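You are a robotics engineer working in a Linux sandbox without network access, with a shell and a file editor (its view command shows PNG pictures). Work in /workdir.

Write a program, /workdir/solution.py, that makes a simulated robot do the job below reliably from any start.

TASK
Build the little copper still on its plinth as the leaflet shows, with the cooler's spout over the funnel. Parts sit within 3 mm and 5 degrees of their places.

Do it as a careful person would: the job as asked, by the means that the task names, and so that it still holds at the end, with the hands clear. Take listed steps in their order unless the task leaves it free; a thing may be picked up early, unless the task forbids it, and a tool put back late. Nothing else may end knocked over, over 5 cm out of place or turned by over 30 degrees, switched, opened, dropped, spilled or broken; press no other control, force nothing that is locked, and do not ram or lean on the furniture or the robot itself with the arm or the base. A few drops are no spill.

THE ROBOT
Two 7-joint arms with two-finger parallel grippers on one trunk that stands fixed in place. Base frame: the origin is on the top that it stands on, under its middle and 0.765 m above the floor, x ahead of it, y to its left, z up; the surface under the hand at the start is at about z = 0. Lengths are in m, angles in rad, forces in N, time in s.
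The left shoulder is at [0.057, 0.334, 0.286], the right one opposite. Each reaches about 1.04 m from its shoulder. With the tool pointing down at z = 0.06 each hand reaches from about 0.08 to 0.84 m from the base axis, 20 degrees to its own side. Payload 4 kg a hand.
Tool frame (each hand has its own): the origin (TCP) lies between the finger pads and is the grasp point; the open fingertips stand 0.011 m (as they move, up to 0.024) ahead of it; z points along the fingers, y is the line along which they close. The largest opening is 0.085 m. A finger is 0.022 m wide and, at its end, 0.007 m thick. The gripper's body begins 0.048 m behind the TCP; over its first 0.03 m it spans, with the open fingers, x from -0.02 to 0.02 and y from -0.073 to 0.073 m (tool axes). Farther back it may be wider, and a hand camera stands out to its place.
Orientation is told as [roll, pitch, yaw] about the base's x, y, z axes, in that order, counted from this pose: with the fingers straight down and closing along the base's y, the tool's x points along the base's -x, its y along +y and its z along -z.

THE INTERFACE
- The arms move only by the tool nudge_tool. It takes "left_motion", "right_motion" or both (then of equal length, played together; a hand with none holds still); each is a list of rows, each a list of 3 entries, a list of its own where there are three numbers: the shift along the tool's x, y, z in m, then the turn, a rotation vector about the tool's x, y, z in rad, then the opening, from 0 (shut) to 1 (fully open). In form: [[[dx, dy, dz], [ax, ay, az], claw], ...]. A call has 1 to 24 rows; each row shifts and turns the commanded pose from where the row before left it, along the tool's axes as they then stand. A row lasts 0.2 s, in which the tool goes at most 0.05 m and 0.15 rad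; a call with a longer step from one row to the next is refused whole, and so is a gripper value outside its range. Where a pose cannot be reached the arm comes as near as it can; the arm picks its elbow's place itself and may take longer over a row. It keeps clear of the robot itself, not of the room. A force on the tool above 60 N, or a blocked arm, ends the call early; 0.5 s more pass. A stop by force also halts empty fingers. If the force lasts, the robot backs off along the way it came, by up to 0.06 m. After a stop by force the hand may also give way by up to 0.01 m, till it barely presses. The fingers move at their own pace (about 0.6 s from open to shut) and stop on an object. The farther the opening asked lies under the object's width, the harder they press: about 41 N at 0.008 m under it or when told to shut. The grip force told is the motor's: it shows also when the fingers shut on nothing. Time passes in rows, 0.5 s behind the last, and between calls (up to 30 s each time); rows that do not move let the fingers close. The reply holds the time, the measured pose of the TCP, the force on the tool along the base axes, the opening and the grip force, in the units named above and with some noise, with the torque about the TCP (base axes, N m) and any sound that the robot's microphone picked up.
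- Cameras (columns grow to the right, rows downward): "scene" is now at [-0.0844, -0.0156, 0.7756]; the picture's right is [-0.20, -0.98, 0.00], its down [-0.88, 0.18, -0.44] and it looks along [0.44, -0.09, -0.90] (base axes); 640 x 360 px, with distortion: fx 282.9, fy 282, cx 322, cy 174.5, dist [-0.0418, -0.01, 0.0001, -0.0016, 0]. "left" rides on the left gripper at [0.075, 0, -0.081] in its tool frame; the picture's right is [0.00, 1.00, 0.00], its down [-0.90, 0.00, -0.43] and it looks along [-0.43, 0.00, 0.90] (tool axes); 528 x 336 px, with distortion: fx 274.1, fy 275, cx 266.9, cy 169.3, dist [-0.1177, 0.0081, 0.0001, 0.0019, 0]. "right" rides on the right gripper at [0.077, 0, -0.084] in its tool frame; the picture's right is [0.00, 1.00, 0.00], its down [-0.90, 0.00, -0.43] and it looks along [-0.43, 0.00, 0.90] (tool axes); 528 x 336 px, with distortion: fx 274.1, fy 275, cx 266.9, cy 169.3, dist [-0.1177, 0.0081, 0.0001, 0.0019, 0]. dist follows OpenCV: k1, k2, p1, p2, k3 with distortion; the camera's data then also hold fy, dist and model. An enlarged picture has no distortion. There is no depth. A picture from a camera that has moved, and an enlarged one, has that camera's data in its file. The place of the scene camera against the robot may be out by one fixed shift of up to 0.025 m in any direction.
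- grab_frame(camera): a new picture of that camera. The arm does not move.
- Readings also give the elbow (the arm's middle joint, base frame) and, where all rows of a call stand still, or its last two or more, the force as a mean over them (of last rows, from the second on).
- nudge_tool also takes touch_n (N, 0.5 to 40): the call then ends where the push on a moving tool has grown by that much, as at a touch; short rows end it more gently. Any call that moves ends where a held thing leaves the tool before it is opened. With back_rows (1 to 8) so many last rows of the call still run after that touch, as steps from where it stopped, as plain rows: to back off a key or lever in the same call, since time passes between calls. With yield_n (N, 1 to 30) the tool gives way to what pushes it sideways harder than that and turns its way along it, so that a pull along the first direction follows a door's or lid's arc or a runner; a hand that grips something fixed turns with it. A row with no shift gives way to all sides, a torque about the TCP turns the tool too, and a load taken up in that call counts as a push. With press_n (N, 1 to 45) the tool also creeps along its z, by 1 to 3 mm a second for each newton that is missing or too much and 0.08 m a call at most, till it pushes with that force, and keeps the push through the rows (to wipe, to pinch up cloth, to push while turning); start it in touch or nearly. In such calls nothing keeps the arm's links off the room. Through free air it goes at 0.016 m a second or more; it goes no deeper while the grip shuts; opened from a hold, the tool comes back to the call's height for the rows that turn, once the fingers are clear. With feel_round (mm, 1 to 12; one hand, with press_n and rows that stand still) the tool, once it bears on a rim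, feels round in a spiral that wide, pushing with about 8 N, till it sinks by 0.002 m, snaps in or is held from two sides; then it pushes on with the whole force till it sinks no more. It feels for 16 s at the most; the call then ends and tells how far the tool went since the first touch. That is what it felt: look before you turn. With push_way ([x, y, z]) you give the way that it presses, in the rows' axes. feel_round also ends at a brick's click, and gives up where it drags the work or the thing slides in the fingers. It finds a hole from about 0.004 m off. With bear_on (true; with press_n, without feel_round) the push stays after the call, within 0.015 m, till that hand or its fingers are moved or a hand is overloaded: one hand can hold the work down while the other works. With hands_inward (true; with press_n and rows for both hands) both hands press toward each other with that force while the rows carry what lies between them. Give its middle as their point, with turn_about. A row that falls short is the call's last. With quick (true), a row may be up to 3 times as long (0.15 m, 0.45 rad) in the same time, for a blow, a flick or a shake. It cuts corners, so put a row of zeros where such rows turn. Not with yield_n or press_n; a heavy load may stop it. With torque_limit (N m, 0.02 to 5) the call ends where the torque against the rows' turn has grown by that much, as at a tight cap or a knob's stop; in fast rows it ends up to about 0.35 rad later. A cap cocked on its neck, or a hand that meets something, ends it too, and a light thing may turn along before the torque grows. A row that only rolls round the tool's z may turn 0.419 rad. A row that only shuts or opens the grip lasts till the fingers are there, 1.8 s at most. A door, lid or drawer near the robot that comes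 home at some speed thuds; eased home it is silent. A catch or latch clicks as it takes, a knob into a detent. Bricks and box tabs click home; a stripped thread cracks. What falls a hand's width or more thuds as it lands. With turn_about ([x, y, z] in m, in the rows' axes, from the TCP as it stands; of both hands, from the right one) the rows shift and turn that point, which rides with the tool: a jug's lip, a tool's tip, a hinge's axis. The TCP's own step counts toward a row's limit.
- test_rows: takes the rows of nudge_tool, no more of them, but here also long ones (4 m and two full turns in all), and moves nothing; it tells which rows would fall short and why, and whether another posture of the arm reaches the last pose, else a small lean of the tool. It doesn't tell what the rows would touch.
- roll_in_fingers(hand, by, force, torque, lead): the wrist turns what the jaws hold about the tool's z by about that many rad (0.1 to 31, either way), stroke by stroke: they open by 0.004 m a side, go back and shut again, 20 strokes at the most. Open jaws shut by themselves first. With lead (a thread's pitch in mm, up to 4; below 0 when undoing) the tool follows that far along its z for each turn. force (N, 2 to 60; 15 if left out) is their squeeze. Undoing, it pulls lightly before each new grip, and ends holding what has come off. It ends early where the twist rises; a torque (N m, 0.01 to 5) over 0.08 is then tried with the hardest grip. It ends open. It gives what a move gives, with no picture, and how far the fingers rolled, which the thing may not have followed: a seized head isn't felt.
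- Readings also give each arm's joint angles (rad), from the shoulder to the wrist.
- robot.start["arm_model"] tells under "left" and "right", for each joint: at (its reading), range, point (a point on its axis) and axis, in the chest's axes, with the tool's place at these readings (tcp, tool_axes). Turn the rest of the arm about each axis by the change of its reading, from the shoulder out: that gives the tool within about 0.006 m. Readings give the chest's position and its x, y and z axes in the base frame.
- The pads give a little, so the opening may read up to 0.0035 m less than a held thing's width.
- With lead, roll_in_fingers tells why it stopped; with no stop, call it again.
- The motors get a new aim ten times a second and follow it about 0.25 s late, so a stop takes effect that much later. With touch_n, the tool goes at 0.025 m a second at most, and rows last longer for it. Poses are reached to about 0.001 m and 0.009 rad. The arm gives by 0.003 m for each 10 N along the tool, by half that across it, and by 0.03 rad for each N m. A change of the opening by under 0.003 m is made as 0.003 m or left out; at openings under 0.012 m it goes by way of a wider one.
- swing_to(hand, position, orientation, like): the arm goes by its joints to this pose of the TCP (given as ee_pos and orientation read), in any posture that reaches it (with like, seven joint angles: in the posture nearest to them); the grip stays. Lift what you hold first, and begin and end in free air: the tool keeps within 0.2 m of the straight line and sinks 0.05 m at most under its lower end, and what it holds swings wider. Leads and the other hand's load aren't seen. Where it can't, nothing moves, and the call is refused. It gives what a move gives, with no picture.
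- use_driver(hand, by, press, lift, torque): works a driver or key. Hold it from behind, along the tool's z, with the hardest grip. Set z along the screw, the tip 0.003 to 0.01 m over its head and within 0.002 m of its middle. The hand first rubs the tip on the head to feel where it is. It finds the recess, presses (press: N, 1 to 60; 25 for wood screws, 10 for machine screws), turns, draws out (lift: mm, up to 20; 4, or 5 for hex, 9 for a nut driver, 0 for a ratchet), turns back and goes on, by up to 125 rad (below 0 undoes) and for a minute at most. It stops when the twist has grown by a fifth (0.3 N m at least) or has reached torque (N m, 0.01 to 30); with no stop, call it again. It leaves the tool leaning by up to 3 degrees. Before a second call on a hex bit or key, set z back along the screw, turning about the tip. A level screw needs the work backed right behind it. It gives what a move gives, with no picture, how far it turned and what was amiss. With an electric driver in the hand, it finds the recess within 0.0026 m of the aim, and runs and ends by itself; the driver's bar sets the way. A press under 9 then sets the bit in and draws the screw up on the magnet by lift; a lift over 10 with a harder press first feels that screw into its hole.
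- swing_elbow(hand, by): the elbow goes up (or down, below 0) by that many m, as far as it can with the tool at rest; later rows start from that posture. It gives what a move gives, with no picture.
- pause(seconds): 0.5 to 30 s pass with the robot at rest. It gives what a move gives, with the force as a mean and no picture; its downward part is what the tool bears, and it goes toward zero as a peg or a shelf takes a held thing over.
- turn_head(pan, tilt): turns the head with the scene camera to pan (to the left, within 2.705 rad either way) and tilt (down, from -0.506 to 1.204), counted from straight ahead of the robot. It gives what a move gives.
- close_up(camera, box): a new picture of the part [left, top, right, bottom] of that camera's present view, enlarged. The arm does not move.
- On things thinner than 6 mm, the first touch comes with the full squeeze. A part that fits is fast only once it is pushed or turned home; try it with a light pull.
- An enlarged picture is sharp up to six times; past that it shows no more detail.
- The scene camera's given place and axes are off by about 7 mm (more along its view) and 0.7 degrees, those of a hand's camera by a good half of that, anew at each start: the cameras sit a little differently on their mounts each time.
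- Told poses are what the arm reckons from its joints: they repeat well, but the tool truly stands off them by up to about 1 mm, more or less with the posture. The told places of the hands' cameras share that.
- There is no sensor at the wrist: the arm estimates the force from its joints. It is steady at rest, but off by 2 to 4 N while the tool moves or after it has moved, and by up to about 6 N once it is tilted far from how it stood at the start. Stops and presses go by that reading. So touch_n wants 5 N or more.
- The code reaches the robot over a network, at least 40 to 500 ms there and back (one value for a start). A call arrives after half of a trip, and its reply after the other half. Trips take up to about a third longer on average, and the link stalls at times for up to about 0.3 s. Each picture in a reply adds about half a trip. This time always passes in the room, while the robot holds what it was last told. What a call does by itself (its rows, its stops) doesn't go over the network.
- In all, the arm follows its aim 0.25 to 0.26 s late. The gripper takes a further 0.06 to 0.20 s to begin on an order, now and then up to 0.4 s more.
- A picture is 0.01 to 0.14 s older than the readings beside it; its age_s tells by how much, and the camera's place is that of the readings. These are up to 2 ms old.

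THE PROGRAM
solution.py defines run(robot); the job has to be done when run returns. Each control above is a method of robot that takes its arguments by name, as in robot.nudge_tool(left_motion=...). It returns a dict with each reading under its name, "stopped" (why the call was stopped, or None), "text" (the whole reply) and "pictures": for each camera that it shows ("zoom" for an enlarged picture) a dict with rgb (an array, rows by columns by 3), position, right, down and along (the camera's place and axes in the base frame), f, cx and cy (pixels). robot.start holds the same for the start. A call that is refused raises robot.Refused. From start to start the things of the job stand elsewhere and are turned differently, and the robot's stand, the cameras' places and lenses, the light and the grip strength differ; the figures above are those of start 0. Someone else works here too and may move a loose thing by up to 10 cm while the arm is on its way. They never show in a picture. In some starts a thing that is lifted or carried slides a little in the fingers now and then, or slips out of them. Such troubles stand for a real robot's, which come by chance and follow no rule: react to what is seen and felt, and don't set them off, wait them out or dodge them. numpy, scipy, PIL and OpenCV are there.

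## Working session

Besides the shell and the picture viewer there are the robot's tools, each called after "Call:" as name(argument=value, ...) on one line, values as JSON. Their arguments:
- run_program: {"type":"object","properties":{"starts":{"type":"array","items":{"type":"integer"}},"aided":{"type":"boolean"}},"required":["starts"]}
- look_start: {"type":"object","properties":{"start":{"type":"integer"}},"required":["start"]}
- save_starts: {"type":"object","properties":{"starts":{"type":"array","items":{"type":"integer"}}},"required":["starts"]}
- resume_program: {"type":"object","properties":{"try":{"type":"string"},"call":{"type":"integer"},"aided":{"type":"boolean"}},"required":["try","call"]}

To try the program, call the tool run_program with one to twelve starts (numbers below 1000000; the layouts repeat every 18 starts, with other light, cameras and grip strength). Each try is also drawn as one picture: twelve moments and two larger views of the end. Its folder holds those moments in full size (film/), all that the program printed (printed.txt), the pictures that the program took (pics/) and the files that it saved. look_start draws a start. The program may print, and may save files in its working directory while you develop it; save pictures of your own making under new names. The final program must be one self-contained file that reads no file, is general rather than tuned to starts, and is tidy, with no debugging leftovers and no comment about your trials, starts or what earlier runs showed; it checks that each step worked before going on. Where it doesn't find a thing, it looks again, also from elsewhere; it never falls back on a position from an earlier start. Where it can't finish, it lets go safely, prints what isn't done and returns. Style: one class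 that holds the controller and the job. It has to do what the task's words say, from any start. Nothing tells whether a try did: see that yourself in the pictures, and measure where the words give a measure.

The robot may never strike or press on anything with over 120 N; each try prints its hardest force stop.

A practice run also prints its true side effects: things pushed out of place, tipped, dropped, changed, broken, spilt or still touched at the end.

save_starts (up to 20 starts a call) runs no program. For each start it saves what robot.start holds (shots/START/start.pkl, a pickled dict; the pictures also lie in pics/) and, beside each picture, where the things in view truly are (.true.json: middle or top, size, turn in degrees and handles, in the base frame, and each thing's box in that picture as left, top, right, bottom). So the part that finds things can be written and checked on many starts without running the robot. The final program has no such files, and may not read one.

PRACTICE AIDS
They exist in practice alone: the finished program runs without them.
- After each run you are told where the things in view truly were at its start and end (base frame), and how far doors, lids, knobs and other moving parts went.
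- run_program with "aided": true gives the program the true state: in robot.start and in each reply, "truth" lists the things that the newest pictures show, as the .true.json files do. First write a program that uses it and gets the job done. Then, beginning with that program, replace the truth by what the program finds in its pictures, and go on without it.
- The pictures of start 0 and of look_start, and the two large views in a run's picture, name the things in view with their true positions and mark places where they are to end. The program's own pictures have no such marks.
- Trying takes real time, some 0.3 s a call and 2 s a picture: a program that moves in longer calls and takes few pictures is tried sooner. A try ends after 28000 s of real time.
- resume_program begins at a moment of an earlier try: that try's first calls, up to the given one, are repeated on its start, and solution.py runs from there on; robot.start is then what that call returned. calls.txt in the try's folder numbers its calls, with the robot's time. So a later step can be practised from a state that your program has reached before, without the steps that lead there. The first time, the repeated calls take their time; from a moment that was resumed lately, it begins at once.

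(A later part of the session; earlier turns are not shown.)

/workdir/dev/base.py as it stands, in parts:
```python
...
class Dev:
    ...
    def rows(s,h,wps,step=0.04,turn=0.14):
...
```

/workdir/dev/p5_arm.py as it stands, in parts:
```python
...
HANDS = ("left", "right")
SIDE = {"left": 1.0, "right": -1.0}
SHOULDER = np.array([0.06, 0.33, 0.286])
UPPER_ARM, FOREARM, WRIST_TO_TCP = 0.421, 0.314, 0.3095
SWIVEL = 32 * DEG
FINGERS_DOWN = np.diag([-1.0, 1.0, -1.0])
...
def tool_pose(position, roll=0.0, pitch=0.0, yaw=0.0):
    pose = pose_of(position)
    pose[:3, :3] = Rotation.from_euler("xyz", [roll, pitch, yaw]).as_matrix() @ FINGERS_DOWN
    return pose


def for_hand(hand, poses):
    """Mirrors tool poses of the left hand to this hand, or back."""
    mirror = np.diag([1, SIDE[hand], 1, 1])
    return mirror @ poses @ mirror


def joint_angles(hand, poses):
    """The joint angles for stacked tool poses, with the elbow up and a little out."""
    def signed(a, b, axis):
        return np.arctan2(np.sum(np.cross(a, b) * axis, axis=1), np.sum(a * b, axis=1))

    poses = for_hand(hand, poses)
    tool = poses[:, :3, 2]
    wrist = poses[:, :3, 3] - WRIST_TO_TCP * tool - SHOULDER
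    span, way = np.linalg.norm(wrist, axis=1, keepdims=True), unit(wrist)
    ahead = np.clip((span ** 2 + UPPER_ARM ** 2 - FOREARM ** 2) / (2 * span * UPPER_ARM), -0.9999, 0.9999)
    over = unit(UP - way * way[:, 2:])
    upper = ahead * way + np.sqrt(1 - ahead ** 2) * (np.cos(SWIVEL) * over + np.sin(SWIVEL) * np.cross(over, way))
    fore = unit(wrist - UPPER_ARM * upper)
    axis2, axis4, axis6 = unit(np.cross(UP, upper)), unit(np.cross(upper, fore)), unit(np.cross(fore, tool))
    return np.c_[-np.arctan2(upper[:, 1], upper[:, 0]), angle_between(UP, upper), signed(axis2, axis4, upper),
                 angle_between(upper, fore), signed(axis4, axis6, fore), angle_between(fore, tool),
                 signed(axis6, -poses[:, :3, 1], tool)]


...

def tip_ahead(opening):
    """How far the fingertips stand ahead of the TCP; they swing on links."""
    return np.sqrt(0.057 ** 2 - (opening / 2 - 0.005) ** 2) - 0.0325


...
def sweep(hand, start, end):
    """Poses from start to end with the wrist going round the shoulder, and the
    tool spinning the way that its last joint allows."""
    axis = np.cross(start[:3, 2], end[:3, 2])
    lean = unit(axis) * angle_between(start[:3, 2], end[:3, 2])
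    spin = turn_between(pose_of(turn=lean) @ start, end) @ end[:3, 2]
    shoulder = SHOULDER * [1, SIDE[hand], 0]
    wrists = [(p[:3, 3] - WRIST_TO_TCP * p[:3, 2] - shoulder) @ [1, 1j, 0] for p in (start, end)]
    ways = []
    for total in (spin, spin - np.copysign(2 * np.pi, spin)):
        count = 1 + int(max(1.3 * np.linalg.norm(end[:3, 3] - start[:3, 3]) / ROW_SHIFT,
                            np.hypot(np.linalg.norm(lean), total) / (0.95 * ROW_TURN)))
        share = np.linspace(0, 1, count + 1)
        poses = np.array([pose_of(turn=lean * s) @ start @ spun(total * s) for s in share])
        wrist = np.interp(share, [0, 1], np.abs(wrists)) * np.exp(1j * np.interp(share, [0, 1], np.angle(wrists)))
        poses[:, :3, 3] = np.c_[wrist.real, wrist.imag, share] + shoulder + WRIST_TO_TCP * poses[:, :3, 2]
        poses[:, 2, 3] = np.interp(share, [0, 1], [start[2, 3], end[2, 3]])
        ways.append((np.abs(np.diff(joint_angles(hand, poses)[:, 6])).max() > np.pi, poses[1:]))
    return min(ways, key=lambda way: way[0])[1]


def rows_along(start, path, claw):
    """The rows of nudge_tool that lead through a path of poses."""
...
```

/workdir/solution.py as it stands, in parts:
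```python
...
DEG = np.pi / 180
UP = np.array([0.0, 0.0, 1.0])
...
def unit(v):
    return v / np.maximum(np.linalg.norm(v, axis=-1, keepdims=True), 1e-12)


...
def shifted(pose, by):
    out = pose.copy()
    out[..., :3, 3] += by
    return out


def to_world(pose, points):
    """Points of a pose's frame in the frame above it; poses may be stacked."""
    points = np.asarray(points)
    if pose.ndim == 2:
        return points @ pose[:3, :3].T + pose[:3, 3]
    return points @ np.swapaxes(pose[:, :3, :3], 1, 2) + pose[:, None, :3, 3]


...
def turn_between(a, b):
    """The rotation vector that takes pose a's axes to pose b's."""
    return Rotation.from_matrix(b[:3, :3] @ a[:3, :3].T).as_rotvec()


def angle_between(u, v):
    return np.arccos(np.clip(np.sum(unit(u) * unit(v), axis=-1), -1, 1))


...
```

```bash
cd /workdir && python3 - <<'E'
s=open('dev/p5_arm.py').read()
a=s.index('def joint_angles'); b=s.index('def tip_ahead')
s=s[:a]+'''def wrist_joints(hand, poses, swivel):
    """The last four joint angles for stacked tool poses, with the elbow swung out this far."""
    def signed(a, b, axis):
        return np.arctan2(np.sum(np.cross(a, b) * axis, axis=1), np.sum(a * b, axis=1))

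    poses = for_hand(hand, poses)
    tool = poses[:, :3, 2]
    wrist = poses[:, :3, 3] - WRIST_TO_TCP * tool - SHOULDER
    span, way = np.linalg.norm(wrist, axis=1, keepdims=True), unit(wrist)
    ahead = np.clip((span ** 2 + UPPER_ARM ** 2 - FOREARM ** 2) / (2 * span * UPPER_ARM), -0.9999, 0.9999)
    over = unit(UP - way * way[:, 2:])
    upper = ahead * way + np.sqrt(1 - ahead ** 2) * (np.cos(swivel) * over + np.sin(swivel) * np.cross(over, way))
    fore = unit(wrist - UPPER_ARM * upper)
    axis4, axis6 = unit(np.cross(upper, fore)), unit(np.cross(fore, tool))
    return (angle_between(upper, fore), signed(axis4, axis6, fore), angle_between(fore, tool),
            signed(axis6, -poses[:, :3, 1], tool))


def joint_room(hand, poses):
    """How far (rad) stacked tool poses keep from joint limits and from stretched joints."""
    rooms = []
    for swivel in (0, SWIVEL):
        q4, q5, q6, q7 = wrist_joints(hand, poses, swivel)
        rooms += [4 * (2.5 - q4), q4 - 0.5, 2.6 - np.abs(q5), 2 * (q6 - 0.2), 1.95 - q6, 3.0 - np.abs(q7)]
    return np.min(rooms, axis=0)


'''+s[b:]
s=s.replace("np.abs(np.diff(joint_angles(hand, poses)[:, 6])).max()","np.abs(np.diff(wrist_joints(hand, poses, SWIVEL)[3])).max()")
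s=s.replace("SWIVEL = 32 * DEG","SWIVEL = 30 * DEG")
open('dev/p5_arm.py','w').write(s)
E
cat > dev/e5.py <<'E'

import pickle,time
np.set_printoptions(precision=4,suppress=True,linewidth=170)
TOUR=[(.42,.36,25,0,.37),(.26,.31,20,8,.37),(.34,.06,-15,0,.35),(.29,.33,90,0,.37),(.22,.36,165,0,.37),(.40,.24,180,0,.37),(.28,.17,230,10,.35)]
CAL=[(175,0,.24),(85,-12,.27),(30,18,.24)]
HOME=tool_pose((0.33,0.42,0.34),yaw=90*DEG)
def run(robot):
    reading=robot.start; log=[]; t0=time.time()
    tool=lambda h: tool_pose(reading[h+'_ee_pos'],*reading[h+'_orientation'])
    aim={h:tool(h) for h in HANDS}; mount={}
    pl=np.array([t for t in robot.start['truth'] if 'plinth' in t['name']][0]['centre'])
    for h in HANDS:
        l=robot.start['pictures'][h]; T=np.eye(4); T[:3,:3]=Rotation.from_matrix(np.array([l['right'],l['down'],l['along']]).T).as_matrix(); T[:3,3]=l['position']
        mount[h]=np.linalg.inv(tool(h))@T
    errs=[]
    def go(h,T):
        nonlocal reading
        p=sweep(h,aim[h],T); rows=rows_along(aim[h],[*p,T],1.0)
        for i in range(0,len(rows),24):
            reading=robot.nudge_tool(**{h+'_motion':rows[i:i+24]})
            if reading['stopped']: print(reading['stopped'])
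        aim[h]=T; e=tool(h); errs.append(np.r_[e[:3,3]-T[:3,3],turn_between(T,e)]*1000)
        if np.abs(errs[-1][:3]).max()>2 or np.abs(errs[-1][3:]).max()>12: print('off',h,errs[-1],reading[h+'_joint angles']); aim[h]=e
    def look(h,c,yaw,pitch,dist,tag):
        T=for_hand(h,tool_pose((0,0,0),pitch=pitch*DEG,yaw=yaw*DEG)); go(h,shifted(T,c-to_world(T@mount[h],unit(np.array([0,-.2,1]))*dist)))
        r=robot.close_up(camera=h,box=[89,5,439,228]); z=r['pictures']['zoom']; z.update(tag=tag,hand=h,truth=r.get('truth'),tool=tool(h)); log.append(z)
    print([(aim[h][:3,3],reading[h+'_joint angles'][6]) for h in HANDS])
    go('right',for_hand('right',HOME))
    for h in HANDS:
        for x,y,*a in TOUR: look(h,np.array([x,y*SIDE[h],.02]),*a,'survey')
        for a in CAL: look(h,pl+[.01,-.005,0],*a,'cal')
        if h=='left': go(h,for_hand(h,HOME))
    print('err mean',np.mean(errs,0),'sd',np.std(errs,0))
    pickle.dump(dict(log=log,mount=mount,lens={h:{k:v for k,v in robot.start['pictures'][h].items() if k!='rgb'} for h in HANDS}),open('log.pkl','wb')); print('real',time.time()-t0,reading['time'])
E
cat dev/p0*.py dev/p1*.py dev/p5*.py dev/e5.py > solution.py
```

```text
(no output)
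```

Call:
run_program(starts=[2,3], aided=true)

```text
start 2: the program ran to its end; ended at 70 s after 42 calls; force stops 0; side effects: none; picture: runs/008_start2/film.png
truly, at the start (base frame, m): copper still plinth middle [0.275, 0.004, 0.015], turned -91.0 degrees; spirit lamp middle [0.164, 0.223, 0.018], turned -109.0 degrees; wick holder middle [0.229, 0.261, 0.023], turned 41.0 degrees; still stove middle [0.183, 0.395, 0.032], turned -60.0 degrees; still boiler middle [0.427, 0.404, 0.043], turned -33.0 degrees; still seal ring middle [0.298, 0.357, 0.013], turned -91.0 degrees; still column middle [0.319, 0.185, 0.031], turned -114.0 degrees; lavender basket middle [0.402, 0.25, 0.034], turned -177.0 degrees; still head middle [0.349, -0.21, 0.038], turned 99.0 degrees; lavender water flask middle [0.268, -0.141, 0.028], turned -75.0 degrees; tiny enamel funnel middle [0.166, -0.217, 0.023], turned -46.0 degrees; cooler pedestal middle [0.211, -0.384, 0.048], turned -138.0 degrees; little cooler tub middle [0.314, -0.354, 0.042], turned -76.0 degrees; cooling coil middle [0.271, -0.272, 0.045], turned -91.0 degrees; swan neck pipe middle [0.414, -0.279, 0.051], turned -91.0 degrees; still thermometer middle [0.276, 0.282, 0.02], turned -91.0 degrees
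truly, at the end (base frame, m): copper still plinth middle [0.275, 0.004, 0.015], turned -91.0 degrees; spirit lamp middle [0.164, 0.223, 0.018], turned -109.0 degrees; wick holder middle [0.229, 0.261, 0.023], turned 41.0 degrees; still stove middle [0.183, 0.395, 0.032], turned -60.0 degrees; still boiler middle [0.427, 0.404, 0.043], turned -33.0 degrees; still seal ring middle [0.298, 0.357, 0.013], turned -91.0 degrees; still column middle [0.319, 0.185, 0.031], turned -114.0 degrees; lavender basket middle [0.402, 0.25, 0.034], turned -177.0 degrees; still head middle [0.349, -0.21, 0.038], turned 99.0 degrees; lavender water flask middle [0.268, -0.141, 0.028], turned -75.0 degrees; tiny enamel funnel middle [0.166, -0.217, 0.023], turned -46.0 degrees; cooler pedestal middle [0.211, -0.384, 0.048], turned -138.0 degrees; little cooler tub middle [0.314, -0.354, 0.042], turned -76.0 degrees; cooling coil middle [0.271, -0.272, 0.045], turned -91.0 degrees; swan neck pipe middle [0.414, -0.279, 0.051], turned -91.0 degrees; still thermometer middle [0.276, 0.282, 0.02], turned -91.0 degrees
[(array([0.3808, 0.2584, 0.3479]), 2.224), (array([ 0.4541, -0.0733,  0.351 ]), 2.424)]
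err mean [-0.2274  0.0646  0.291  -0.5987 -0.0543 -0.6112] sd [0.3799 0.3665 0.2969 1.9773 2.5911 2.6984]
real 52.06544589996338 68.9

start 3: the program ran to its end; ended at 62 s after 42 calls; force stops 0; side effects: none; picture: runs/008_start3/film.png
truly, at the start (base frame, m): copper still plinth middle [0.275, -0.046, 0.015], turned -91.0 degrees; spirit lamp middle [0.218, 0.126, 0.019], turned -145.0 degrees; wick holder middle [0.194, 0.213, 0.023], turned 149.0 degrees; still stove middle [0.202, 0.357, 0.033], turned -142.0 degrees; still boiler middle [0.449, 0.297, 0.046], turned 10.0 degrees; still seal ring middle [0.297, 0.307, 0.013], turned -91.0 degrees; still column middle [0.297, 0.159, 0.031], turned -91.0 degrees; lavender basket middle [0.367, 0.191, 0.034], turned -96.0 degrees; still head middle [0.237, -0.241, 0.038], turned 68.0 degrees; lavender water flask middle [0.121, -0.24, 0.018], turned -87.0 degrees; tiny enamel funnel middle [0.189, -0.319, 0.023], turned -91.0 degrees; cooler pedestal middle [0.205, -0.475, 0.022], turned -9.0 degrees; little cooler tub middle [0.352, -0.314, 0.042], turned -3.0 degrees; cooling coil middle [0.271, -0.322, 0.045], turned -91.0 degrees; swan neck pipe middle [0.414, -0.329, 0.051], turned -91.0 degrees; still thermometer middle [0.172, 0.271, 0.02], turned -57.0 degrees
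truly, at the end (base frame, m): copper still plinth middle [0.275, -0.046, 0.015], turned -91.0 degrees; spirit lamp middle [0.218, 0.126, 0.019], turned -145.0 degrees; wick holder middle [0.194, 0.213, 0.023], turned 149.0 degrees; still stove middle [0.202, 0.357, 0.033], turned -142.0 degrees; still boiler middle [0.449, 0.297, 0.046], turned 10.0 degrees; still seal ring middle [0.297, 0.307, 0.013], turned -91.0 degrees; still column middle [0.297, 0.159, 0.031], turned -91.0 degrees; lavender basket middle [0.367, 0.191, 0.034], turned -96.0 degrees; still head middle [0.237, -0.241, 0.038], turned 68.0 degrees; lavender water flask middle [0.121, -0.24, 0.018], turned -87.0 degrees; tiny enamel funnel middle [0.189, -0.319, 0.023], turned -91.0 degrees; cooler pedestal middle [0.205, -0.475, 0.022], turned -9.0 degrees; little cooler tub middle [0.352, -0.314, 0.042], turned -3.0 degrees; cooling coil middle [0.271, -0.322, 0.045], turned -91.0 degrees; swan neck pipe middle [0.414, -0.329, 0.051], turned -91.0 degrees; still thermometer middle [0.172, 0.271, 0.02], turned -57.0 degrees
[(array([0.3985, 0.23  , 0.3398]), 2.178), (array([ 0.3668, -0.0834,  0.3529]), 2.403)]
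err mean [-0.0158 -0.1576  0.2118  0.2783 -0.6045  2.0556] sd [0.3288 0.4168 0.392  2.2127 2.3625 2.276 ]
real 47.862629890441895 61.9
```

Call:
run_program(starts=[4,5,7,8,9,11,12,13,14,15], aided=true)

```text
start 4: the program ran to its end; ended at 70 s after 42 calls; force stops 0; side effects: none; picture: runs/009_start4/film.png
truly, at the start (base frame, m): copper still plinth middle [0.278, -0.109, 0.015], turned -89.0 degrees; spirit lamp middle [0.205, 0.11, 0.019], turned -91.0 degrees; wick holder middle [0.175, 0.2, 0.023], turned 158.0 degrees; still stove middle [0.165, 0.279, 0.032], turned -62.0 degrees; still boiler middle [0.426, 0.278, 0.046], turned 167.0 degrees; still seal ring middle [0.3, 0.246, 0.013], turned -79.0 degrees; still column middle [0.297, 0.109, 0.031], turned -91.0 degrees; lavender basket middle [0.395, 0.095, 0.034], turned 20.0 degrees; still head middle [0.331, -0.304, 0.038], turned -91.0 degrees; lavender water flask middle [0.151, -0.224, 0.018], turned 15.0 degrees; tiny enamel funnel middle [0.208, -0.414, 0.023], turned -173.0 degrees; little cooler tub middle [0.314, -0.453, 0.042], turned -76.0 degrees; cooling coil middle [0.259, -0.345, 0.045], turned 86.0 degrees; swan neck pipe middle [0.414, -0.379, 0.051], turned -91.0 degrees; still thermometer middle [0.276, 0.182, 0.02], turned -91.0 degrees; little copper still leaflet middle [0.545, -0.102, 0.133], turned -90.0 degrees
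truly, at the end (base frame, m): copper still plinth middle [0.278, -0.109, 0.015], turned -89.0 degrees; spirit lamp middle [0.205, 0.11, 0.019], turned -91.0 degrees; wick holder middle [0.175, 0.2, 0.023], turned 158.0 degrees; still stove middle [0.165, 0.279, 0.032], turned -62.0 degrees; still boiler middle [0.426, 0.278, 0.046], turned 167.0 degrees; still seal ring middle [0.3, 0.246, 0.013], turned -79.0 degrees; still column middle [0.297, 0.109, 0.031], turned -91.0 degrees; lavender basket middle [0.395, 0.095, 0.034], turned 20.0 degrees; still head middle [0.331, -0.304, 0.038], turned -91.0 degrees; lavender water flask middle [0.151, -0.224, 0.018], turned 15.0 degrees; tiny enamel funnel middle [0.208, -0.414, 0.023], turned -173.0 degrees; little cooler tub middle [0.314, -0.453, 0.042], turned -76.0 degrees; cooling coil middle [0.259, -0.345, 0.045], turned 86.0 degrees; swan neck pipe middle [0.414, -0.379, 0.051], turned -91.0 degrees; still thermometer middle [0.276, 0.182, 0.02], turned -91.0 degrees; little copper still leaflet middle [0.545, -0.102, 0.133], turned -90.0 degrees
[(array([0.4497, 0.0976, 0.2455]), 2.398), (array([ 0.5029, -0.3998,  0.3035]), -2.534)]
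off left [  2.8606  56.195   23.5734  26.3564 -25.7229 199.1747] [0.658, 0.531, -0.644, 1.681, 0.387, 1.077, -1.545]
off left [ -13.2173   84.9312   -3.6645 -168.1157 -211.8353 1760.2106] [0.656, 0.529, -0.644, 1.682, 0.387, 1.075, -1.545]
off left [ -63.0493   20.8638   32.3615  421.0286   61.0334 2385.8789] [0.778, 0.504, -0.403, 1.663, 0.213, 1.033, -1.044]
off right [  56.8646   37.5295   -0.8779    2.7406   -3.479  1300.7893] [0.908, 1.127, 2.562, 2.07, -0.592, 2.049, -3.06]
off right [-123.6977  -80.2406   -1.4779    1.5266   -4.7147 1553.5858] [0.904, 1.129, 2.562, 2.072, -0.592, 2.049, -3.063]
off right [  32.4673 -178.1202   20.1812  -76.2555  207.191  2419.7391] [0.904, 1.129, 2.562, 2.072, -0.592, 2.051, -3.063]
off right [  19.2818 -204.0278  127.2366    1.6886   -4.5933 1457.3196] [0.902, 1.134, 2.564, 2.08, -0.592, 2.049, -3.065]
off right [   3.4308 -229.7834   97.7455  202.7538   -3.6747 -111.0028] [0.909, 1.143, 2.573, 2.087, -0.597, 2.046, -3.067]
err mean [ -3.9754 -22.528   13.3626  18.9574  -0.1764 498.2575] sd [ 32.8825  77.9413  32.9239 105.6116  64.7839 838.4455]
real 70.27653932571411 69.3

start 5: the program ran to its end; ended at 73 s after 42 calls; force stops 0; side effects: none; picture: runs/009_start5/film.png
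truly, at the start (base frame, m): copper still plinth middle [0.277, 0.019, 0.015], turned -84.0 degrees; spirit lamp middle [0.212, 0.228, 0.019], turned -91.0 degrees; wick holder middle [0.18, 0.288, 0.023], turned -145.0 degrees; still stove middle [0.196, 0.376, 0.035], turned -108.0 degrees; still boiler middle [0.392, 0.399, 0.046], turned -63.0 degrees; still seal ring middle [0.278, 0.364, 0.013], turned 8.0 degrees; still column middle [0.466, 0.292, 0.029], turned 96.0 degrees; lavender basket middle [0.386, 0.266, 0.034], turned -157.0 degrees; still head middle [0.331, -0.204, 0.038], turned -91.0 degrees; lavender water flask middle [0.247, -0.192, 0.033], turned 54.0 degrees; tiny enamel funnel middle [0.137, -0.308, 0.011], turned 68.0 degrees; cooler pedestal middle [0.198, -0.425, 0.022], turned -164.0 degrees; little cooler tub middle [0.319, -0.39, 0.043], turned 149.0 degrees; cooling coil middle [0.146, -0.195, 0.042], turned 89.0 degrees; swan neck pipe middle [0.414, -0.279, 0.051], turned -91.0 degrees; still thermometer middle [0.326, 0.296, 0.02], turned -85.0 degrees
truly, at the end (base frame, m): copper still plinth middle [0.277, 0.019, 0.015], turned -84.0 degrees; spirit lamp middle [0.212, 0.228, 0.019], turned -91.0 degrees; wick holder middle [0.18, 0.288, 0.023], turned -145.0 degrees; still stove middle [0.196, 0.376, 0.035], turned -108.0 degrees; still boiler middle [0.392, 0.399, 0.046], turned -63.0 degrees; still seal ring middle [0.278, 0.364, 0.013], turned 8.0 degrees; still column middle [0.466, 0.292, 0.029], turned 96.0 degrees; lavender basket middle [0.386, 0.266, 0.034], turned -157.0 degrees; still head middle [0.331, -0.204, 0.038], turned -91.0 degrees; lavender water flask middle [0.247, -0.192, 0.033], turned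 54.0 degrees; tiny enamel funnel middle [0.137, -0.308, 0.011], turned 68.0 degrees; cooler pedestal middle [0.198, -0.425, 0.022], turned -164.0 degrees; little cooler tub middle [0.319, -0.39, 0.043], turned 149.0 degrees; cooling coil middle [0.146, -0.195, 0.042], turned 89.0 degrees; swan neck pipe middle [0.414, -0.279, 0.051], turned -91.0 degrees; still thermometer middle [0.326, 0.296, 0.02], turned -85.0 degrees
[(array([0.4178, 0.3466, 0.2859]), 2.431), (array([ 0.4482, -0.1025,  0.271 ]), 2.424)]
err mean [-0.0903  0.2526  0.0362  0.4732 -0.3472 -1.486 ] sd [0.2885 0.3098 0.3372 2.2752 2.4273 2.7573]
real 75.42759656906128 72.5

start 7: the program ran to its end; ended at 67 s after 42 calls; force stops 0; side effects: none; picture: runs/009_start7/film.png
truly, at the start (base frame, m): copper still plinth middle [0.275, -0.096, 0.015], turned -91.0 degrees; spirit lamp middle [0.184, 0.14, 0.019], turned 17.0 degrees; wick holder middle [0.323, 0.203, 0.023], turned -175.0 degrees; still stove middle [0.162, 0.279, 0.032], turned 50.0 degrees; still boiler middle [0.435, 0.281, 0.046], turned 82.0 degrees; still seal ring middle [0.294, 0.287, 0.013], turned 131.0 degrees; still column middle [0.271, 0.098, 0.031], turned 174.0 degrees; lavender basket middle [0.366, 0.14, 0.034], turned 88.0 degrees; still head middle [0.331, -0.304, 0.038], turned -91.0 degrees; lavender water flask middle [0.229, -0.272, 0.033], turned 66.0 degrees; tiny enamel funnel middle [0.351, -0.386, 0.023], turned -142.0 degrees; cooler pedestal middle [0.208, -0.482, 0.048], turned 78.0 degrees; little cooler tub middle [0.308, -0.476, 0.042], turned 33.0 degrees; cooling coil middle [0.234, -0.374, 0.045], turned 0.0 degrees; swan neck pipe middle [0.414, -0.379, 0.051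], turned -91.0 degrees; still thermometer middle [0.407, 0.078, 0.02], turned 10.0 degrees
truly, at the end (base frame, m): copper still plinth middle [0.275, -0.096, 0.015], turned -91.0 degrees; spirit lamp middle [0.184, 0.14, 0.019], turned 17.0 degrees; wick holder middle [0.323, 0.203, 0.023], turned -175.0 degrees; still stove middle [0.162, 0.279, 0.032], turned 50.0 degrees; still boiler middle [0.435, 0.281, 0.046], turned 82.0 degrees; still seal ring middle [0.294, 0.287, 0.013], turned 131.0 degrees; still column middle [0.271, 0.098, 0.031], turned 174.0 degrees; lavender basket middle [0.366, 0.14, 0.034], turned 88.0 degrees; still head middle [0.331, -0.304, 0.038], turned -91.0 degrees; lavender water flask middle [0.229, -0.272, 0.033], turned 66.0 degrees; tiny enamel funnel middle [0.351, -0.386, 0.023], turned -142.0 degrees; little cooler tub middle [0.308, -0.476, 0.042], turned 33.0 degrees; cooling coil middle [0.234, -0.374, 0.045], turned 0.0 degrees; swan neck pipe middle [0.414, -0.379, 0.051], turned -91.0 degrees; still thermometer middle [0.407, 0.078, 0.02], turned 10.0 degrees; little copper still leaflet middle [0.545, -0.102, 0.133], turned -90.0 degrees
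[(array([0.5406, 0.0591, 0.3313]), 2.503), (array([ 0.4525, -0.3009,  0.2704]), 2.321)]
err mean [-0.0905 -0.2237  0.0322 -1.0252  0.3236 -0.5402] sd [0.4531 0.4315 0.373  2.1015 1.9973 2.8208]
real 71.53818869590759 66.5

start 8: the program ran to its end; ended at 82 s after 43 calls; force stops 0; side effects: none; picture: runs/009_start8/film.png
truly, at the start (base frame, m): copper still plinth middle [0.274, 0.06, 0.015], turned -97.0 degrees; spirit lamp middle [0.223, 0.258, 0.019], turned -90.0 degrees; wick holder middle [0.188, 0.311, 0.023], turned 126.0 degrees; still stove middle [0.2, 0.392, 0.035], turned 158.0 degrees; still boiler middle [0.447, 0.388, 0.046], turned -180.0 degrees; still seal ring middle [0.312, 0.407, 0.013], turned -90.0 degrees; still column middle [0.338, 0.33, 0.031], turned -79.0 degrees; lavender basket middle [0.395, 0.249, 0.034], turned -136.0 degrees; still head middle [0.331, -0.154, 0.038], turned -91.0 degrees; lavender water flask middle [0.253, -0.124, 0.033], turned 155.0 degrees; tiny enamel funnel middle [0.151, -0.229, 0.015], turned 161.0 degrees; cooler pedestal middle [0.194, -0.297, 0.048], turned -91.0 degrees; little cooler tub middle [0.314, -0.304, 0.042], turned -76.0 degrees; cooling coil middle [0.237, -0.208, 0.045], turned -9.0 degrees; swan neck pipe middle [0.414, -0.229, 0.051], turned -91.0 degrees; still thermometer middle [0.236, 0.316, 0.02], turned -25.0 degrees
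truly, at the end (base frame, m): copper still plinth middle [0.274, 0.06, 0.015], turned -97.0 degrees; spirit lamp middle [0.223, 0.258, 0.019], turned -90.0 degrees; wick holder middle [0.188, 0.311, 0.023], turned 126.0 degrees; still stove middle [0.2, 0.392, 0.035], turned 158.0 degrees; still boiler middle [0.447, 0.388, 0.046], turned -180.0 degrees; still seal ring middle [0.312, 0.407, 0.013], turned -90.0 degrees; still column middle [0.338, 0.33, 0.031], turned -79.0 degrees; lavender basket middle [0.395, 0.249, 0.034], turned -136.0 degrees; still head middle [0.331, -0.154, 0.038], turned -91.0 degrees; lavender water flask middle [0.253, -0.124, 0.033], turned 155.0 degrees; tiny enamel funnel middle [0.151, -0.229, 0.015], turned 161.0 degrees; cooler pedestal middle [0.194, -0.297, 0.048], turned -91.0 degrees; little cooler tub middle [0.314, -0.304, 0.042], turned -76.0 degrees; cooling coil middle [0.237, -0.208, 0.045], turned -9.0 degrees; swan neck pipe middle [0.414, -0.229, 0.051], turned -91.0 degrees; still thermometer middle [0.236, 0.316, 0.02], turned -25.0 degrees
[(array([0.5059, 0.5274, 0.3086]), -2.442), (array([0.3752, 0.0244, 0.3024]), 2.304)]
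off left [ 0.4824 -0.7839  2.2471 -1.5438 -2.5618 -2.5936] [0.417, -0.005, -0.525, 1.991, 0.18, 1.201, -1.883]
err mean [-0.0328  0.0868  0.6519 -1.6233 -0.7297  2.074 ] sd [0.4511 0.5251 0.7563 2.2878 2.6075 3.0244]
real 84.90312504768372 81.2

start 9: the program ran to its end; ended at 72 s after 42 calls; force stops 0; side effects: none; picture: runs/009_start9/film.png
truly, at the start (base frame, m): copper still plinth middle [0.275, -0.096, 0.015], turned -91.0 degrees; spirit lamp middle [0.378, 0.232, 0.019], turned -27.0 degrees; wick holder middle [0.215, 0.177, 0.023], turned -84.0 degrees; still stove middle [0.182, 0.246, 0.035], turned -79.0 degrees; still boiler middle [0.471, 0.289, 0.042], turned -168.0 degrees; still seal ring middle [0.293, 0.272, 0.013], turned -102.0 degrees; still column middle [0.349, 0.094, 0.031], turned -67.0 degrees; lavender basket middle [0.415, 0.134, 0.034], turned -84.0 degrees; still head middle [0.331, -0.304, 0.038], turned -91.0 degrees; lavender water flask middle [0.218, -0.295, 0.033], turned 72.0 degrees; tiny enamel funnel middle [0.157, -0.249, 0.011], turned -58.0 degrees; little cooler tub middle [0.296, -0.466, 0.042], turned 0.0 degrees; cooling coil middle [0.271, -0.372, 0.045], turned -91.0 degrees; swan neck pipe middle [0.414, -0.379, 0.051], turned -91.0 degrees; still thermometer middle [0.289, 0.186, 0.02], turned -84.0 degrees; little copper still leaflet middle [0.59, -0.064, 0.133], turned -83.0 degrees
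truly, at the end (base frame, m): copper still plinth middle [0.275, -0.096, 0.015], turned -91.0 degrees; spirit lamp middle [0.378, 0.232, 0.019], turned -27.0 degrees; wick holder middle [0.215, 0.177, 0.023], turned -84.0 degrees; still stove middle [0.182, 0.246, 0.035], turned -79.0 degrees; still boiler middle [0.471, 0.289, 0.042], turned -168.0 degrees; still seal ring middle [0.293, 0.272, 0.013], turned -102.0 degrees; still column middle [0.349, 0.094, 0.031], turned -67.0 degrees; lavender basket middle [0.415, 0.134, 0.034], turned -84.0 degrees; still head middle [0.331, -0.304, 0.038], turned -91.0 degrees; lavender water flask middle [0.218, -0.295, 0.033], turned 72.0 degrees; tiny enamel funnel middle [0.157, -0.249, 0.011], turned -58.0 degrees; little cooler tub middle [0.296, -0.466, 0.042], turned 0.0 degrees; cooling coil middle [0.271, -0.372, 0.045], turned -91.0 degrees; swan neck pipe middle [0.414, -0.379, 0.051], turned -91.0 degrees; still thermometer middle [0.289, 0.186, 0.02], turned -84.0 degrees; little copper still leaflet middle [0.59, -0.064, 0.133], turned -83.0 degrees
[(array([0.4434, 0.1202, 0.286 ]), 2.457), (array([ 0.472 , -0.2697,  0.3232]), 2.443)]
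err mean [-0.3038  0.1694  0.2779  0.4067  1.0991 -1.928 ] sd [0.4581 0.3873 0.3263 2.4615 2.4488 2.8096]
real 79.31416320800781 71.9

start 11: the program ran to its end; ended at 65 s after 42 calls; force stops 0; side effects: none; picture: runs/009_start11/film.png
truly, at the start (base frame, m): copper still plinth middle [0.304, 0.002, 0.015], turned 71.0 degrees; spirit lamp middle [0.232, 0.222, 0.019], turned -72.0 degrees; wick holder middle [0.213, 0.328, 0.023], turned 4.0 degrees; still stove middle [0.201, 0.407, 0.031], turned -167.0 degrees; still boiler middle [0.43, 0.352, 0.046], turned -138.0 degrees; still seal ring middle [0.318, 0.355, 0.013], turned -92.0 degrees; still column middle [0.315, 0.207, 0.031], turned -92.0 degrees; lavender basket middle [0.449, 0.24, 0.034], turned -1.0 degrees; still head middle [0.327, -0.199, 0.038], turned -89.0 degrees; lavender water flask middle [0.182, -0.213, 0.033], turned 6.0 degrees; tiny enamel funnel middle [0.188, -0.269, 0.023], turned -89.0 degrees; cooler pedestal middle [0.255, -0.195, 0.048], turned 8.0 degrees; little cooler tub middle [0.237, -0.359, 0.042], turned 74.0 degrees; cooling coil middle [0.356, -0.372, 0.045], turned 89.0 degrees; swan neck pipe middle [0.413, -0.271, 0.051], turned -89.0 degrees; still thermometer middle [0.374, 0.22, 0.02], turned -111.0 degrees
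truly, at the end (base frame, m): copper still plinth middle [0.304, 0.002, 0.015], turned 71.0 degrees; spirit lamp middle [0.232, 0.222, 0.019], turned -72.0 degrees; wick holder middle [0.213, 0.328, 0.023], turned 4.0 degrees; still stove middle [0.201, 0.407, 0.031], turned -167.0 degrees; still boiler middle [0.43, 0.352, 0.046], turned -138.0 degrees; still seal ring middle [0.318, 0.355, 0.013], turned -92.0 degrees; still column middle [0.315, 0.207, 0.031], turned -92.0 degrees; lavender basket middle [0.449, 0.24, 0.034], turned -1.0 degrees; still head middle [0.327, -0.199, 0.038], turned -89.0 degrees; lavender water flask middle [0.182, -0.213, 0.033], turned 6.0 degrees; tiny enamel funnel middle [0.188, -0.269, 0.023], turned -89.0 degrees; cooler pedestal middle [0.255, -0.195, 0.048], turned 8.0 degrees; little cooler tub middle [0.237, -0.359, 0.042], turned 74.0 degrees; cooling coil middle [0.356, -0.372, 0.045], turned 89.0 degrees; swan neck pipe middle [0.413, -0.271, 0.051], turned -89.0 degrees; still thermometer middle [0.374, 0.22, 0.02], turned -111.0 degrees
[(array([0.4886, 0.2372, 0.3204]), 2.443), (array([ 0.4324, -0.1568,  0.298 ]), 2.464)]
err mean [ 0.019  -0.259  -0.1439  0.4562 -0.4102 -0.2773] sd [0.4562 0.2976 0.4101 2.6686 2.5136 2.4938]
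real 63.66713094711304 65.1

start 12: the program ran to its end; ended at 67 s after 42 calls; force stops 0; side effects: none; picture: runs/009_start12/film.png
truly, at the start (base frame, m): copper still plinth middle [0.268, 0.015, 0.015], turned -87.0 degrees; spirit lamp middle [0.205, 0.21, 0.019], turned -91.0 degrees; wick holder middle [0.137, 0.311, 0.012], turned -46.0 degrees; still stove middle [0.179, 0.381, 0.033], turned -156.0 degrees; still boiler middle [0.466, 0.341, 0.043], turned -63.0 degrees; still seal ring middle [0.297, 0.357, 0.013], turned -91.0 degrees; still column middle [0.297, 0.209, 0.031], turned -91.0 degrees; lavender basket middle [0.395, 0.215, 0.034], turned -91.0 degrees; still head middle [0.31, -0.188, 0.038], turned 53.0 degrees; lavender water flask middle [0.171, -0.171, 0.033], turned -69.0 degrees; tiny enamel funnel middle [0.374, -0.271, 0.023], turned 176.0 degrees; cooler pedestal middle [0.202, -0.298, 0.048], turned -80.0 degrees; little cooler tub middle [0.314, -0.353, 0.042], turned -76.0 degrees; cooling coil middle [0.271, -0.272, 0.045], turned -91.0 degrees; swan neck pipe middle [0.414, -0.279, 0.051], turned -91.0 degrees; still thermometer middle [0.32, 0.273, 0.02], turned -144.0 degrees
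truly, at the end (base frame, m): copper still plinth middle [0.268, 0.015, 0.015], turned -87.0 degrees; spirit lamp middle [0.205, 0.21, 0.019], turned -91.0 degrees; wick holder middle [0.137, 0.311, 0.012], turned -46.0 degrees; still stove middle [0.179, 0.381, 0.033], turned -156.0 degrees; still boiler middle [0.466, 0.341, 0.043], turned -63.0 degrees; still seal ring middle [0.297, 0.357, 0.013], turned -91.0 degrees; still column middle [0.297, 0.209, 0.031], turned -91.0 degrees; lavender basket middle [0.395, 0.215, 0.034], turned -91.0 degrees; still head middle [0.31, -0.188, 0.038], turned 53.0 degrees; lavender water flask middle [0.171, -0.171, 0.033], turned -69.0 degrees; tiny enamel funnel middle [0.374, -0.271, 0.023], turned 176.0 degrees; cooler pedestal middle [0.202, -0.298, 0.048], turned -80.0 degrees; little cooler tub middle [0.314, -0.353, 0.042], turned -76.0 degrees; cooling coil middle [0.271, -0.272, 0.045], turned -91.0 degrees; swan neck pipe middle [0.414, -0.279, 0.051], turned -91.0 degrees; still thermometer middle [0.32, 0.273, 0.02], turned -144.0 degrees
[(array([0.4579, 0.2929, 0.2714]), 2.449), (array([ 0.4475, -0.1057,  0.275 ]), 2.405)]
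err mean [-0.1754  0.1322  0.2319  0.1028  0.2971 -1.2447] sd [0.3294 0.3026 0.3855 2.3725 2.4217 1.544 ]
real 72.91107654571533 66.8

start 13: the program ran to its end; ended at 75 s after 43 calls; force stops 0; side effects: none; picture: runs/009_start13/film.png
truly, at the start (base frame, m): copper still plinth middle [0.275, 0.054, 0.015], turned -91.0 degrees; spirit lamp middle [0.232, 0.226, 0.019], turned 98.0 degrees; wick holder middle [0.211, 0.284, 0.023], turned -5.0 degrees; still stove middle [0.163, 0.437, 0.031], turned 134.0 degrees; still boiler middle [0.425, 0.39, 0.046], turned 107.0 degrees; still seal ring middle [0.297, 0.45, 0.011], turned 107.0 degrees; still column middle [0.297, 0.259, 0.031], turned -91.0 degrees; lavender basket middle [0.392, 0.233, 0.034], turned -5.0 degrees; still head middle [0.326, -0.147, 0.038], turned -89.0 degrees; lavender water flask middle [0.246, -0.119, 0.033], turned -36.0 degrees; tiny enamel funnel middle [0.159, -0.211, 0.023], turned 172.0 degrees; cooler pedestal middle [0.174, -0.315, 0.048], turned 120.0 degrees; little cooler tub middle [0.292, -0.318, 0.042], turned 106.0 degrees; cooling coil middle [0.27, -0.218, 0.045], turned -89.0 degrees; swan neck pipe middle [0.413, -0.219, 0.051], turned -89.0 degrees; still thermometer middle [0.254, 0.35, 0.02], turned 137.0 degrees
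truly, at the end (base frame, m): copper still plinth middle [0.275, 0.054, 0.015], turned -91.0 degrees; spirit lamp middle [0.232, 0.226, 0.019], turned 98.0 degrees; wick holder middle [0.211, 0.284, 0.023], turned -5.0 degrees; still stove middle [0.163, 0.437, 0.031], turned 134.0 degrees; still boiler middle [0.425, 0.39, 0.046], turned 107.0 degrees; still seal ring middle [0.297, 0.45, 0.011], turned 107.0 degrees; still column middle [0.297, 0.259, 0.031], turned -91.0 degrees; lavender basket middle [0.392, 0.233, 0.034], turned -5.0 degrees; still head middle [0.326, -0.147, 0.038], turned -89.0 degrees; lavender water flask middle [0.246, -0.119, 0.033], turned -36.0 degrees; tiny enamel funnel middle [0.159, -0.211, 0.023], turned 172.0 degrees; cooler pedestal middle [0.174, -0.315, 0.048], turned 120.0 degrees; little cooler tub middle [0.292, -0.318, 0.042], turned 106.0 degrees; cooling coil middle [0.27, -0.218, 0.045], turned -89.0 degrees; swan neck pipe middle [0.413, -0.219, 0.051], turned -89.0 degrees; still thermometer middle [0.254, 0.35, 0.02], turned 137.0 degrees
[(array([0.493 , 0.5614, 0.2548]), -2.398), (array([0.3764, 0.001 , 0.314 ]), 2.349)]
err mean [ 0.1603 -0.2088  0.0038  0.0637 -0.1515  1.0912] sd [0.594  0.4308 0.532  2.453  2.6411 2.8812]
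real 82.91783809661865 75.1

start 14: the program ran to its end; ended at 71 s after 42 calls; force stops 0; side effects: none; picture: runs/009_start14/film.png
truly, at the start (base frame, m): copper still plinth middle [0.281, 0.01, 0.015], turned -90.0 degrees; spirit lamp middle [0.231, 0.215, 0.019], turned -87.0 degrees; wick holder middle [0.262, 0.286, 0.023], turned -111.0 degrees; still stove middle [0.198, 0.369, 0.035], turned 120.0 degrees; still boiler middle [0.453, 0.351, 0.046], turned -155.0 degrees; still seal ring middle [0.297, 0.37, 0.013], turned 14.0 degrees; still column middle [0.338, 0.2, 0.031], turned 48.0 degrees; lavender basket middle [0.419, 0.236, 0.034], turned -87.0 degrees; still head middle [0.339, -0.258, 0.038], turned -2.0 degrees; lavender water flask middle [0.163, -0.174, 0.033], turned -37.0 degrees; tiny enamel funnel middle [0.189, -0.269, 0.023], turned -91.0 degrees; cooler pedestal middle [0.182, -0.424, 0.022], turned 0.0 degrees; little cooler tub middle [0.314, -0.353, 0.042], turned -76.0 degrees; cooling coil middle [0.258, -0.219, 0.045], turned 9.0 degrees; swan neck pipe middle [0.414, -0.279, 0.051], turned -91.0 degrees; still thermometer middle [0.332, 0.297, 0.02], turned -77.0 degrees
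truly, at the end (base frame, m): copper still plinth middle [0.281, 0.01, 0.015], turned -90.0 degrees; spirit lamp middle [0.231, 0.215, 0.019], turned -87.0 degrees; wick holder middle [0.262, 0.286, 0.023], turned -111.0 degrees; still stove middle [0.198, 0.369, 0.035], turned 120.0 degrees; still boiler middle [0.453, 0.351, 0.046], turned -155.0 degrees; still seal ring middle [0.297, 0.37, 0.013], turned 14.0 degrees; still column middle [0.338, 0.2, 0.031], turned 48.0 degrees; lavender basket middle [0.419, 0.236, 0.034], turned -87.0 degrees; still head middle [0.339, -0.258, 0.038], turned -2.0 degrees; lavender water flask middle [0.163, -0.174, 0.033], turned -37.0 degrees; tiny enamel funnel middle [0.189, -0.269, 0.023], turned -91.0 degrees; cooler pedestal middle [0.182, -0.424, 0.022], turned 0.0 degrees; little cooler tub middle [0.314, -0.353, 0.042], turned -76.0 degrees; cooling coil middle [0.258, -0.219, 0.045], turned 9.0 degrees; swan neck pipe middle [0.414, -0.279, 0.051], turned -91.0 degrees; still thermometer middle [0.332, 0.297, 0.02], turned -77.0 degrees
[(array([0.4758, 0.263 , 0.3111]), 2.594), (array([ 0.3613, -0.1055,  0.3529]), 2.443)]
err mean [ 0.2171 -0.137  -0.2168 -0.0254  0.2516  0.0329] sd [0.3756 0.4562 0.4376 2.1233 2.266  1.7688]
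real 73.71748638153076 70.6

start 15: the program ran to its end; ended at 67 s after 42 calls; force stops 0; side effects: none; picture: runs/009_start15/film.png
truly, at the start (base frame, m): copper still plinth middle [0.327, 0.001, 0.015], turned -105.0 degrees; spirit lamp middle [0.205, 0.21, 0.019], turned -91.0 degrees; wick holder middle [0.201, 0.281, 0.023], turned -91.0 degrees; still stove middle [0.208, 0.411, 0.032], turned -178.0 degrees; still boiler middle [0.411, 0.36, 0.046], turned 66.0 degrees; still seal ring middle [0.298, 0.357, 0.013], turned -91.0 degrees; still column middle [0.297, 0.209, 0.031], turned -91.0 degrees; lavender basket middle [0.393, 0.196, 0.034], turned -125.0 degrees; still head middle [0.353, -0.256, 0.038], turned -16.0 degrees; lavender water flask middle [0.237, -0.202, 0.033], turned 103.0 degrees; tiny enamel funnel middle [0.159, -0.187, 0.015], turned -132.0 degrees; cooler pedestal middle [0.209, -0.378, 0.048], turned 103.0 degrees; little cooler tub middle [0.32, -0.371, 0.042], turned 174.0 degrees; cooling coil middle [0.271, -0.272, 0.045], turned -91.0 degrees; swan neck pipe middle [0.414, -0.279, 0.051], turned -91.0 degrees; still thermometer middle [0.276, 0.282, 0.02], turned -91.0 degrees
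truly, at the end (base frame, m): copper still plinth middle [0.327, 0.001, 0.015], turned -105.0 degrees; spirit lamp middle [0.205, 0.21, 0.019], turned -91.0 degrees; wick holder middle [0.201, 0.281, 0.023], turned -91.0 degrees; still stove middle [0.208, 0.411, 0.032], turned -178.0 degrees; still boiler middle [0.411, 0.36, 0.046], turned 66.0 degrees; still seal ring middle [0.298, 0.357, 0.013], turned -91.0 degrees; still column middle [0.297, 0.209, 0.031], turned -91.0 degrees; lavender basket middle [0.393, 0.196, 0.034], turned -125.0 degrees; still head middle [0.353, -0.256, 0.038], turned -16.0 degrees; lavender water flask middle [0.237, -0.202, 0.033], turned 103.0 degrees; tiny enamel funnel middle [0.159, -0.187, 0.015], turned -132.0 degrees; cooler pedestal middle [0.209, -0.378, 0.048], turned 103.0 degrees; little cooler tub middle [0.32, -0.371, 0.042], turned 174.0 degrees; cooling coil middle [0.271, -0.272, 0.045], turned -91.0 degrees; swan neck pipe middle [0.414, -0.279, 0.051], turned -91.0 degrees; still thermometer middle [0.276, 0.282, 0.02], turned -91.0 degrees
[(array([0.4127, 0.2033, 0.3453]), 2.726), (array([ 0.4414, -0.128 ,  0.2451]), 2.395)]
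err mean [ 0.0346  0.0339 -0.1973  0.5962 -0.1369  0.6608] sd [0.4599 0.3392 0.2702 1.4476 2.6439 2.3473]
real 65.49768209457397 66.3
```

```bash
cd /workdir && ls runs
```

```text
002_start5
003_start0
004_start14
005_start10
006_start1
007_start0
008_start2
008_start3
009_start11
009_start12
009_start13
009_start14
009_start15
009_start4
009_start5
009_start7
009_start8
009_start9
```

```bash
cd /workdir && cut -c1-220 runs/009_start4/calls.txt | sed -n 1,28p; python3 -c "
import pickle
for s in range(18):
    S=pickle.load(open(f'shots/{s}/start.pkl','rb')); print(s,*[(S[h+'_ee_pos'],S[h+'_joint angles']) for h in ('left','right')]) if s in (4,8,13,17,7) else 0"
```

```text
1 3.4 s nudge_tool
2 6.4 s nudge_tool
3 6.9 s close_up
4 9.3 s nudge_tool
5 9.8 s close_up
6 13.0 s nudge_tool
7 13.5 s close_up
8 17.7 s nudge_tool
9 18.2 s close_up
10 21.6 s nudge_tool
11 22.1 s close_up
12 25.0 s nudge_tool
13 25.5 s close_up
14 28.4 s nudge_tool
15 28.9 s close_up
16 31.9 s nudge_tool
17 32.4 s close_up
18 33.8 s nudge_tool
19 34.3 s close_up
20 36.7 s nudge_tool
21 37.2 s close_up
22 41.9 s nudge_tool
23 44.9 s nudge_tool
24 45.4 s close_up
25 47.8 s nudge_tool
26 48.3 s close_up
27 51.5 s nudge_tool
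28 51.9 s close_up
4 ([0.4497, 0.0976, 0.2455], [0.195, 0.449, -0.508, 1.548, 0.229, 1.204, 2.398]) ([0.5029, -0.3998, 0.3035], [0.559, 0.506, 1.159, 1.478, -0.463, 1.457, -2.534])
7 ([0.5406, 0.0591, 0.3313], [0.347, 0.627, -0.365, 0.941, 0.211, 1.604, 2.503]) ([0.4525, -0.3009, 0.2704], [-0.799, 0.721, -1.543, 1.676, 0.724, 1.473, 2.321])
8 ([0.5059, 0.5274, 0.3086], [0.028, 0.492, 0.752, 1.314, -0.333, 1.463, -2.442]) ([0.3752, 0.0244, 0.3024], [0.846, 0.407, 0.009, 1.358, -0.003, 1.379, 2.304])
13 ([0.493, 0.5614, 0.2548], [-0.12, 0.51, 0.604, 1.426, -0.291, 1.295, -2.398]) ([0.3764, 0.001, 0.314], [0.831, 0.36, 0.038, 1.391, -0.016, 1.389, 2.349])
17 ([0.5132, 0.4086, 0.2725], [0.452, 0.511, 1.0, 1.506, -0.435, 1.361, -2.562]) ([0.3761, 0.0026, 0.3455], [0.805, 0.354, -0.005, 1.299, 0.0, 1.491, 2.334])
```

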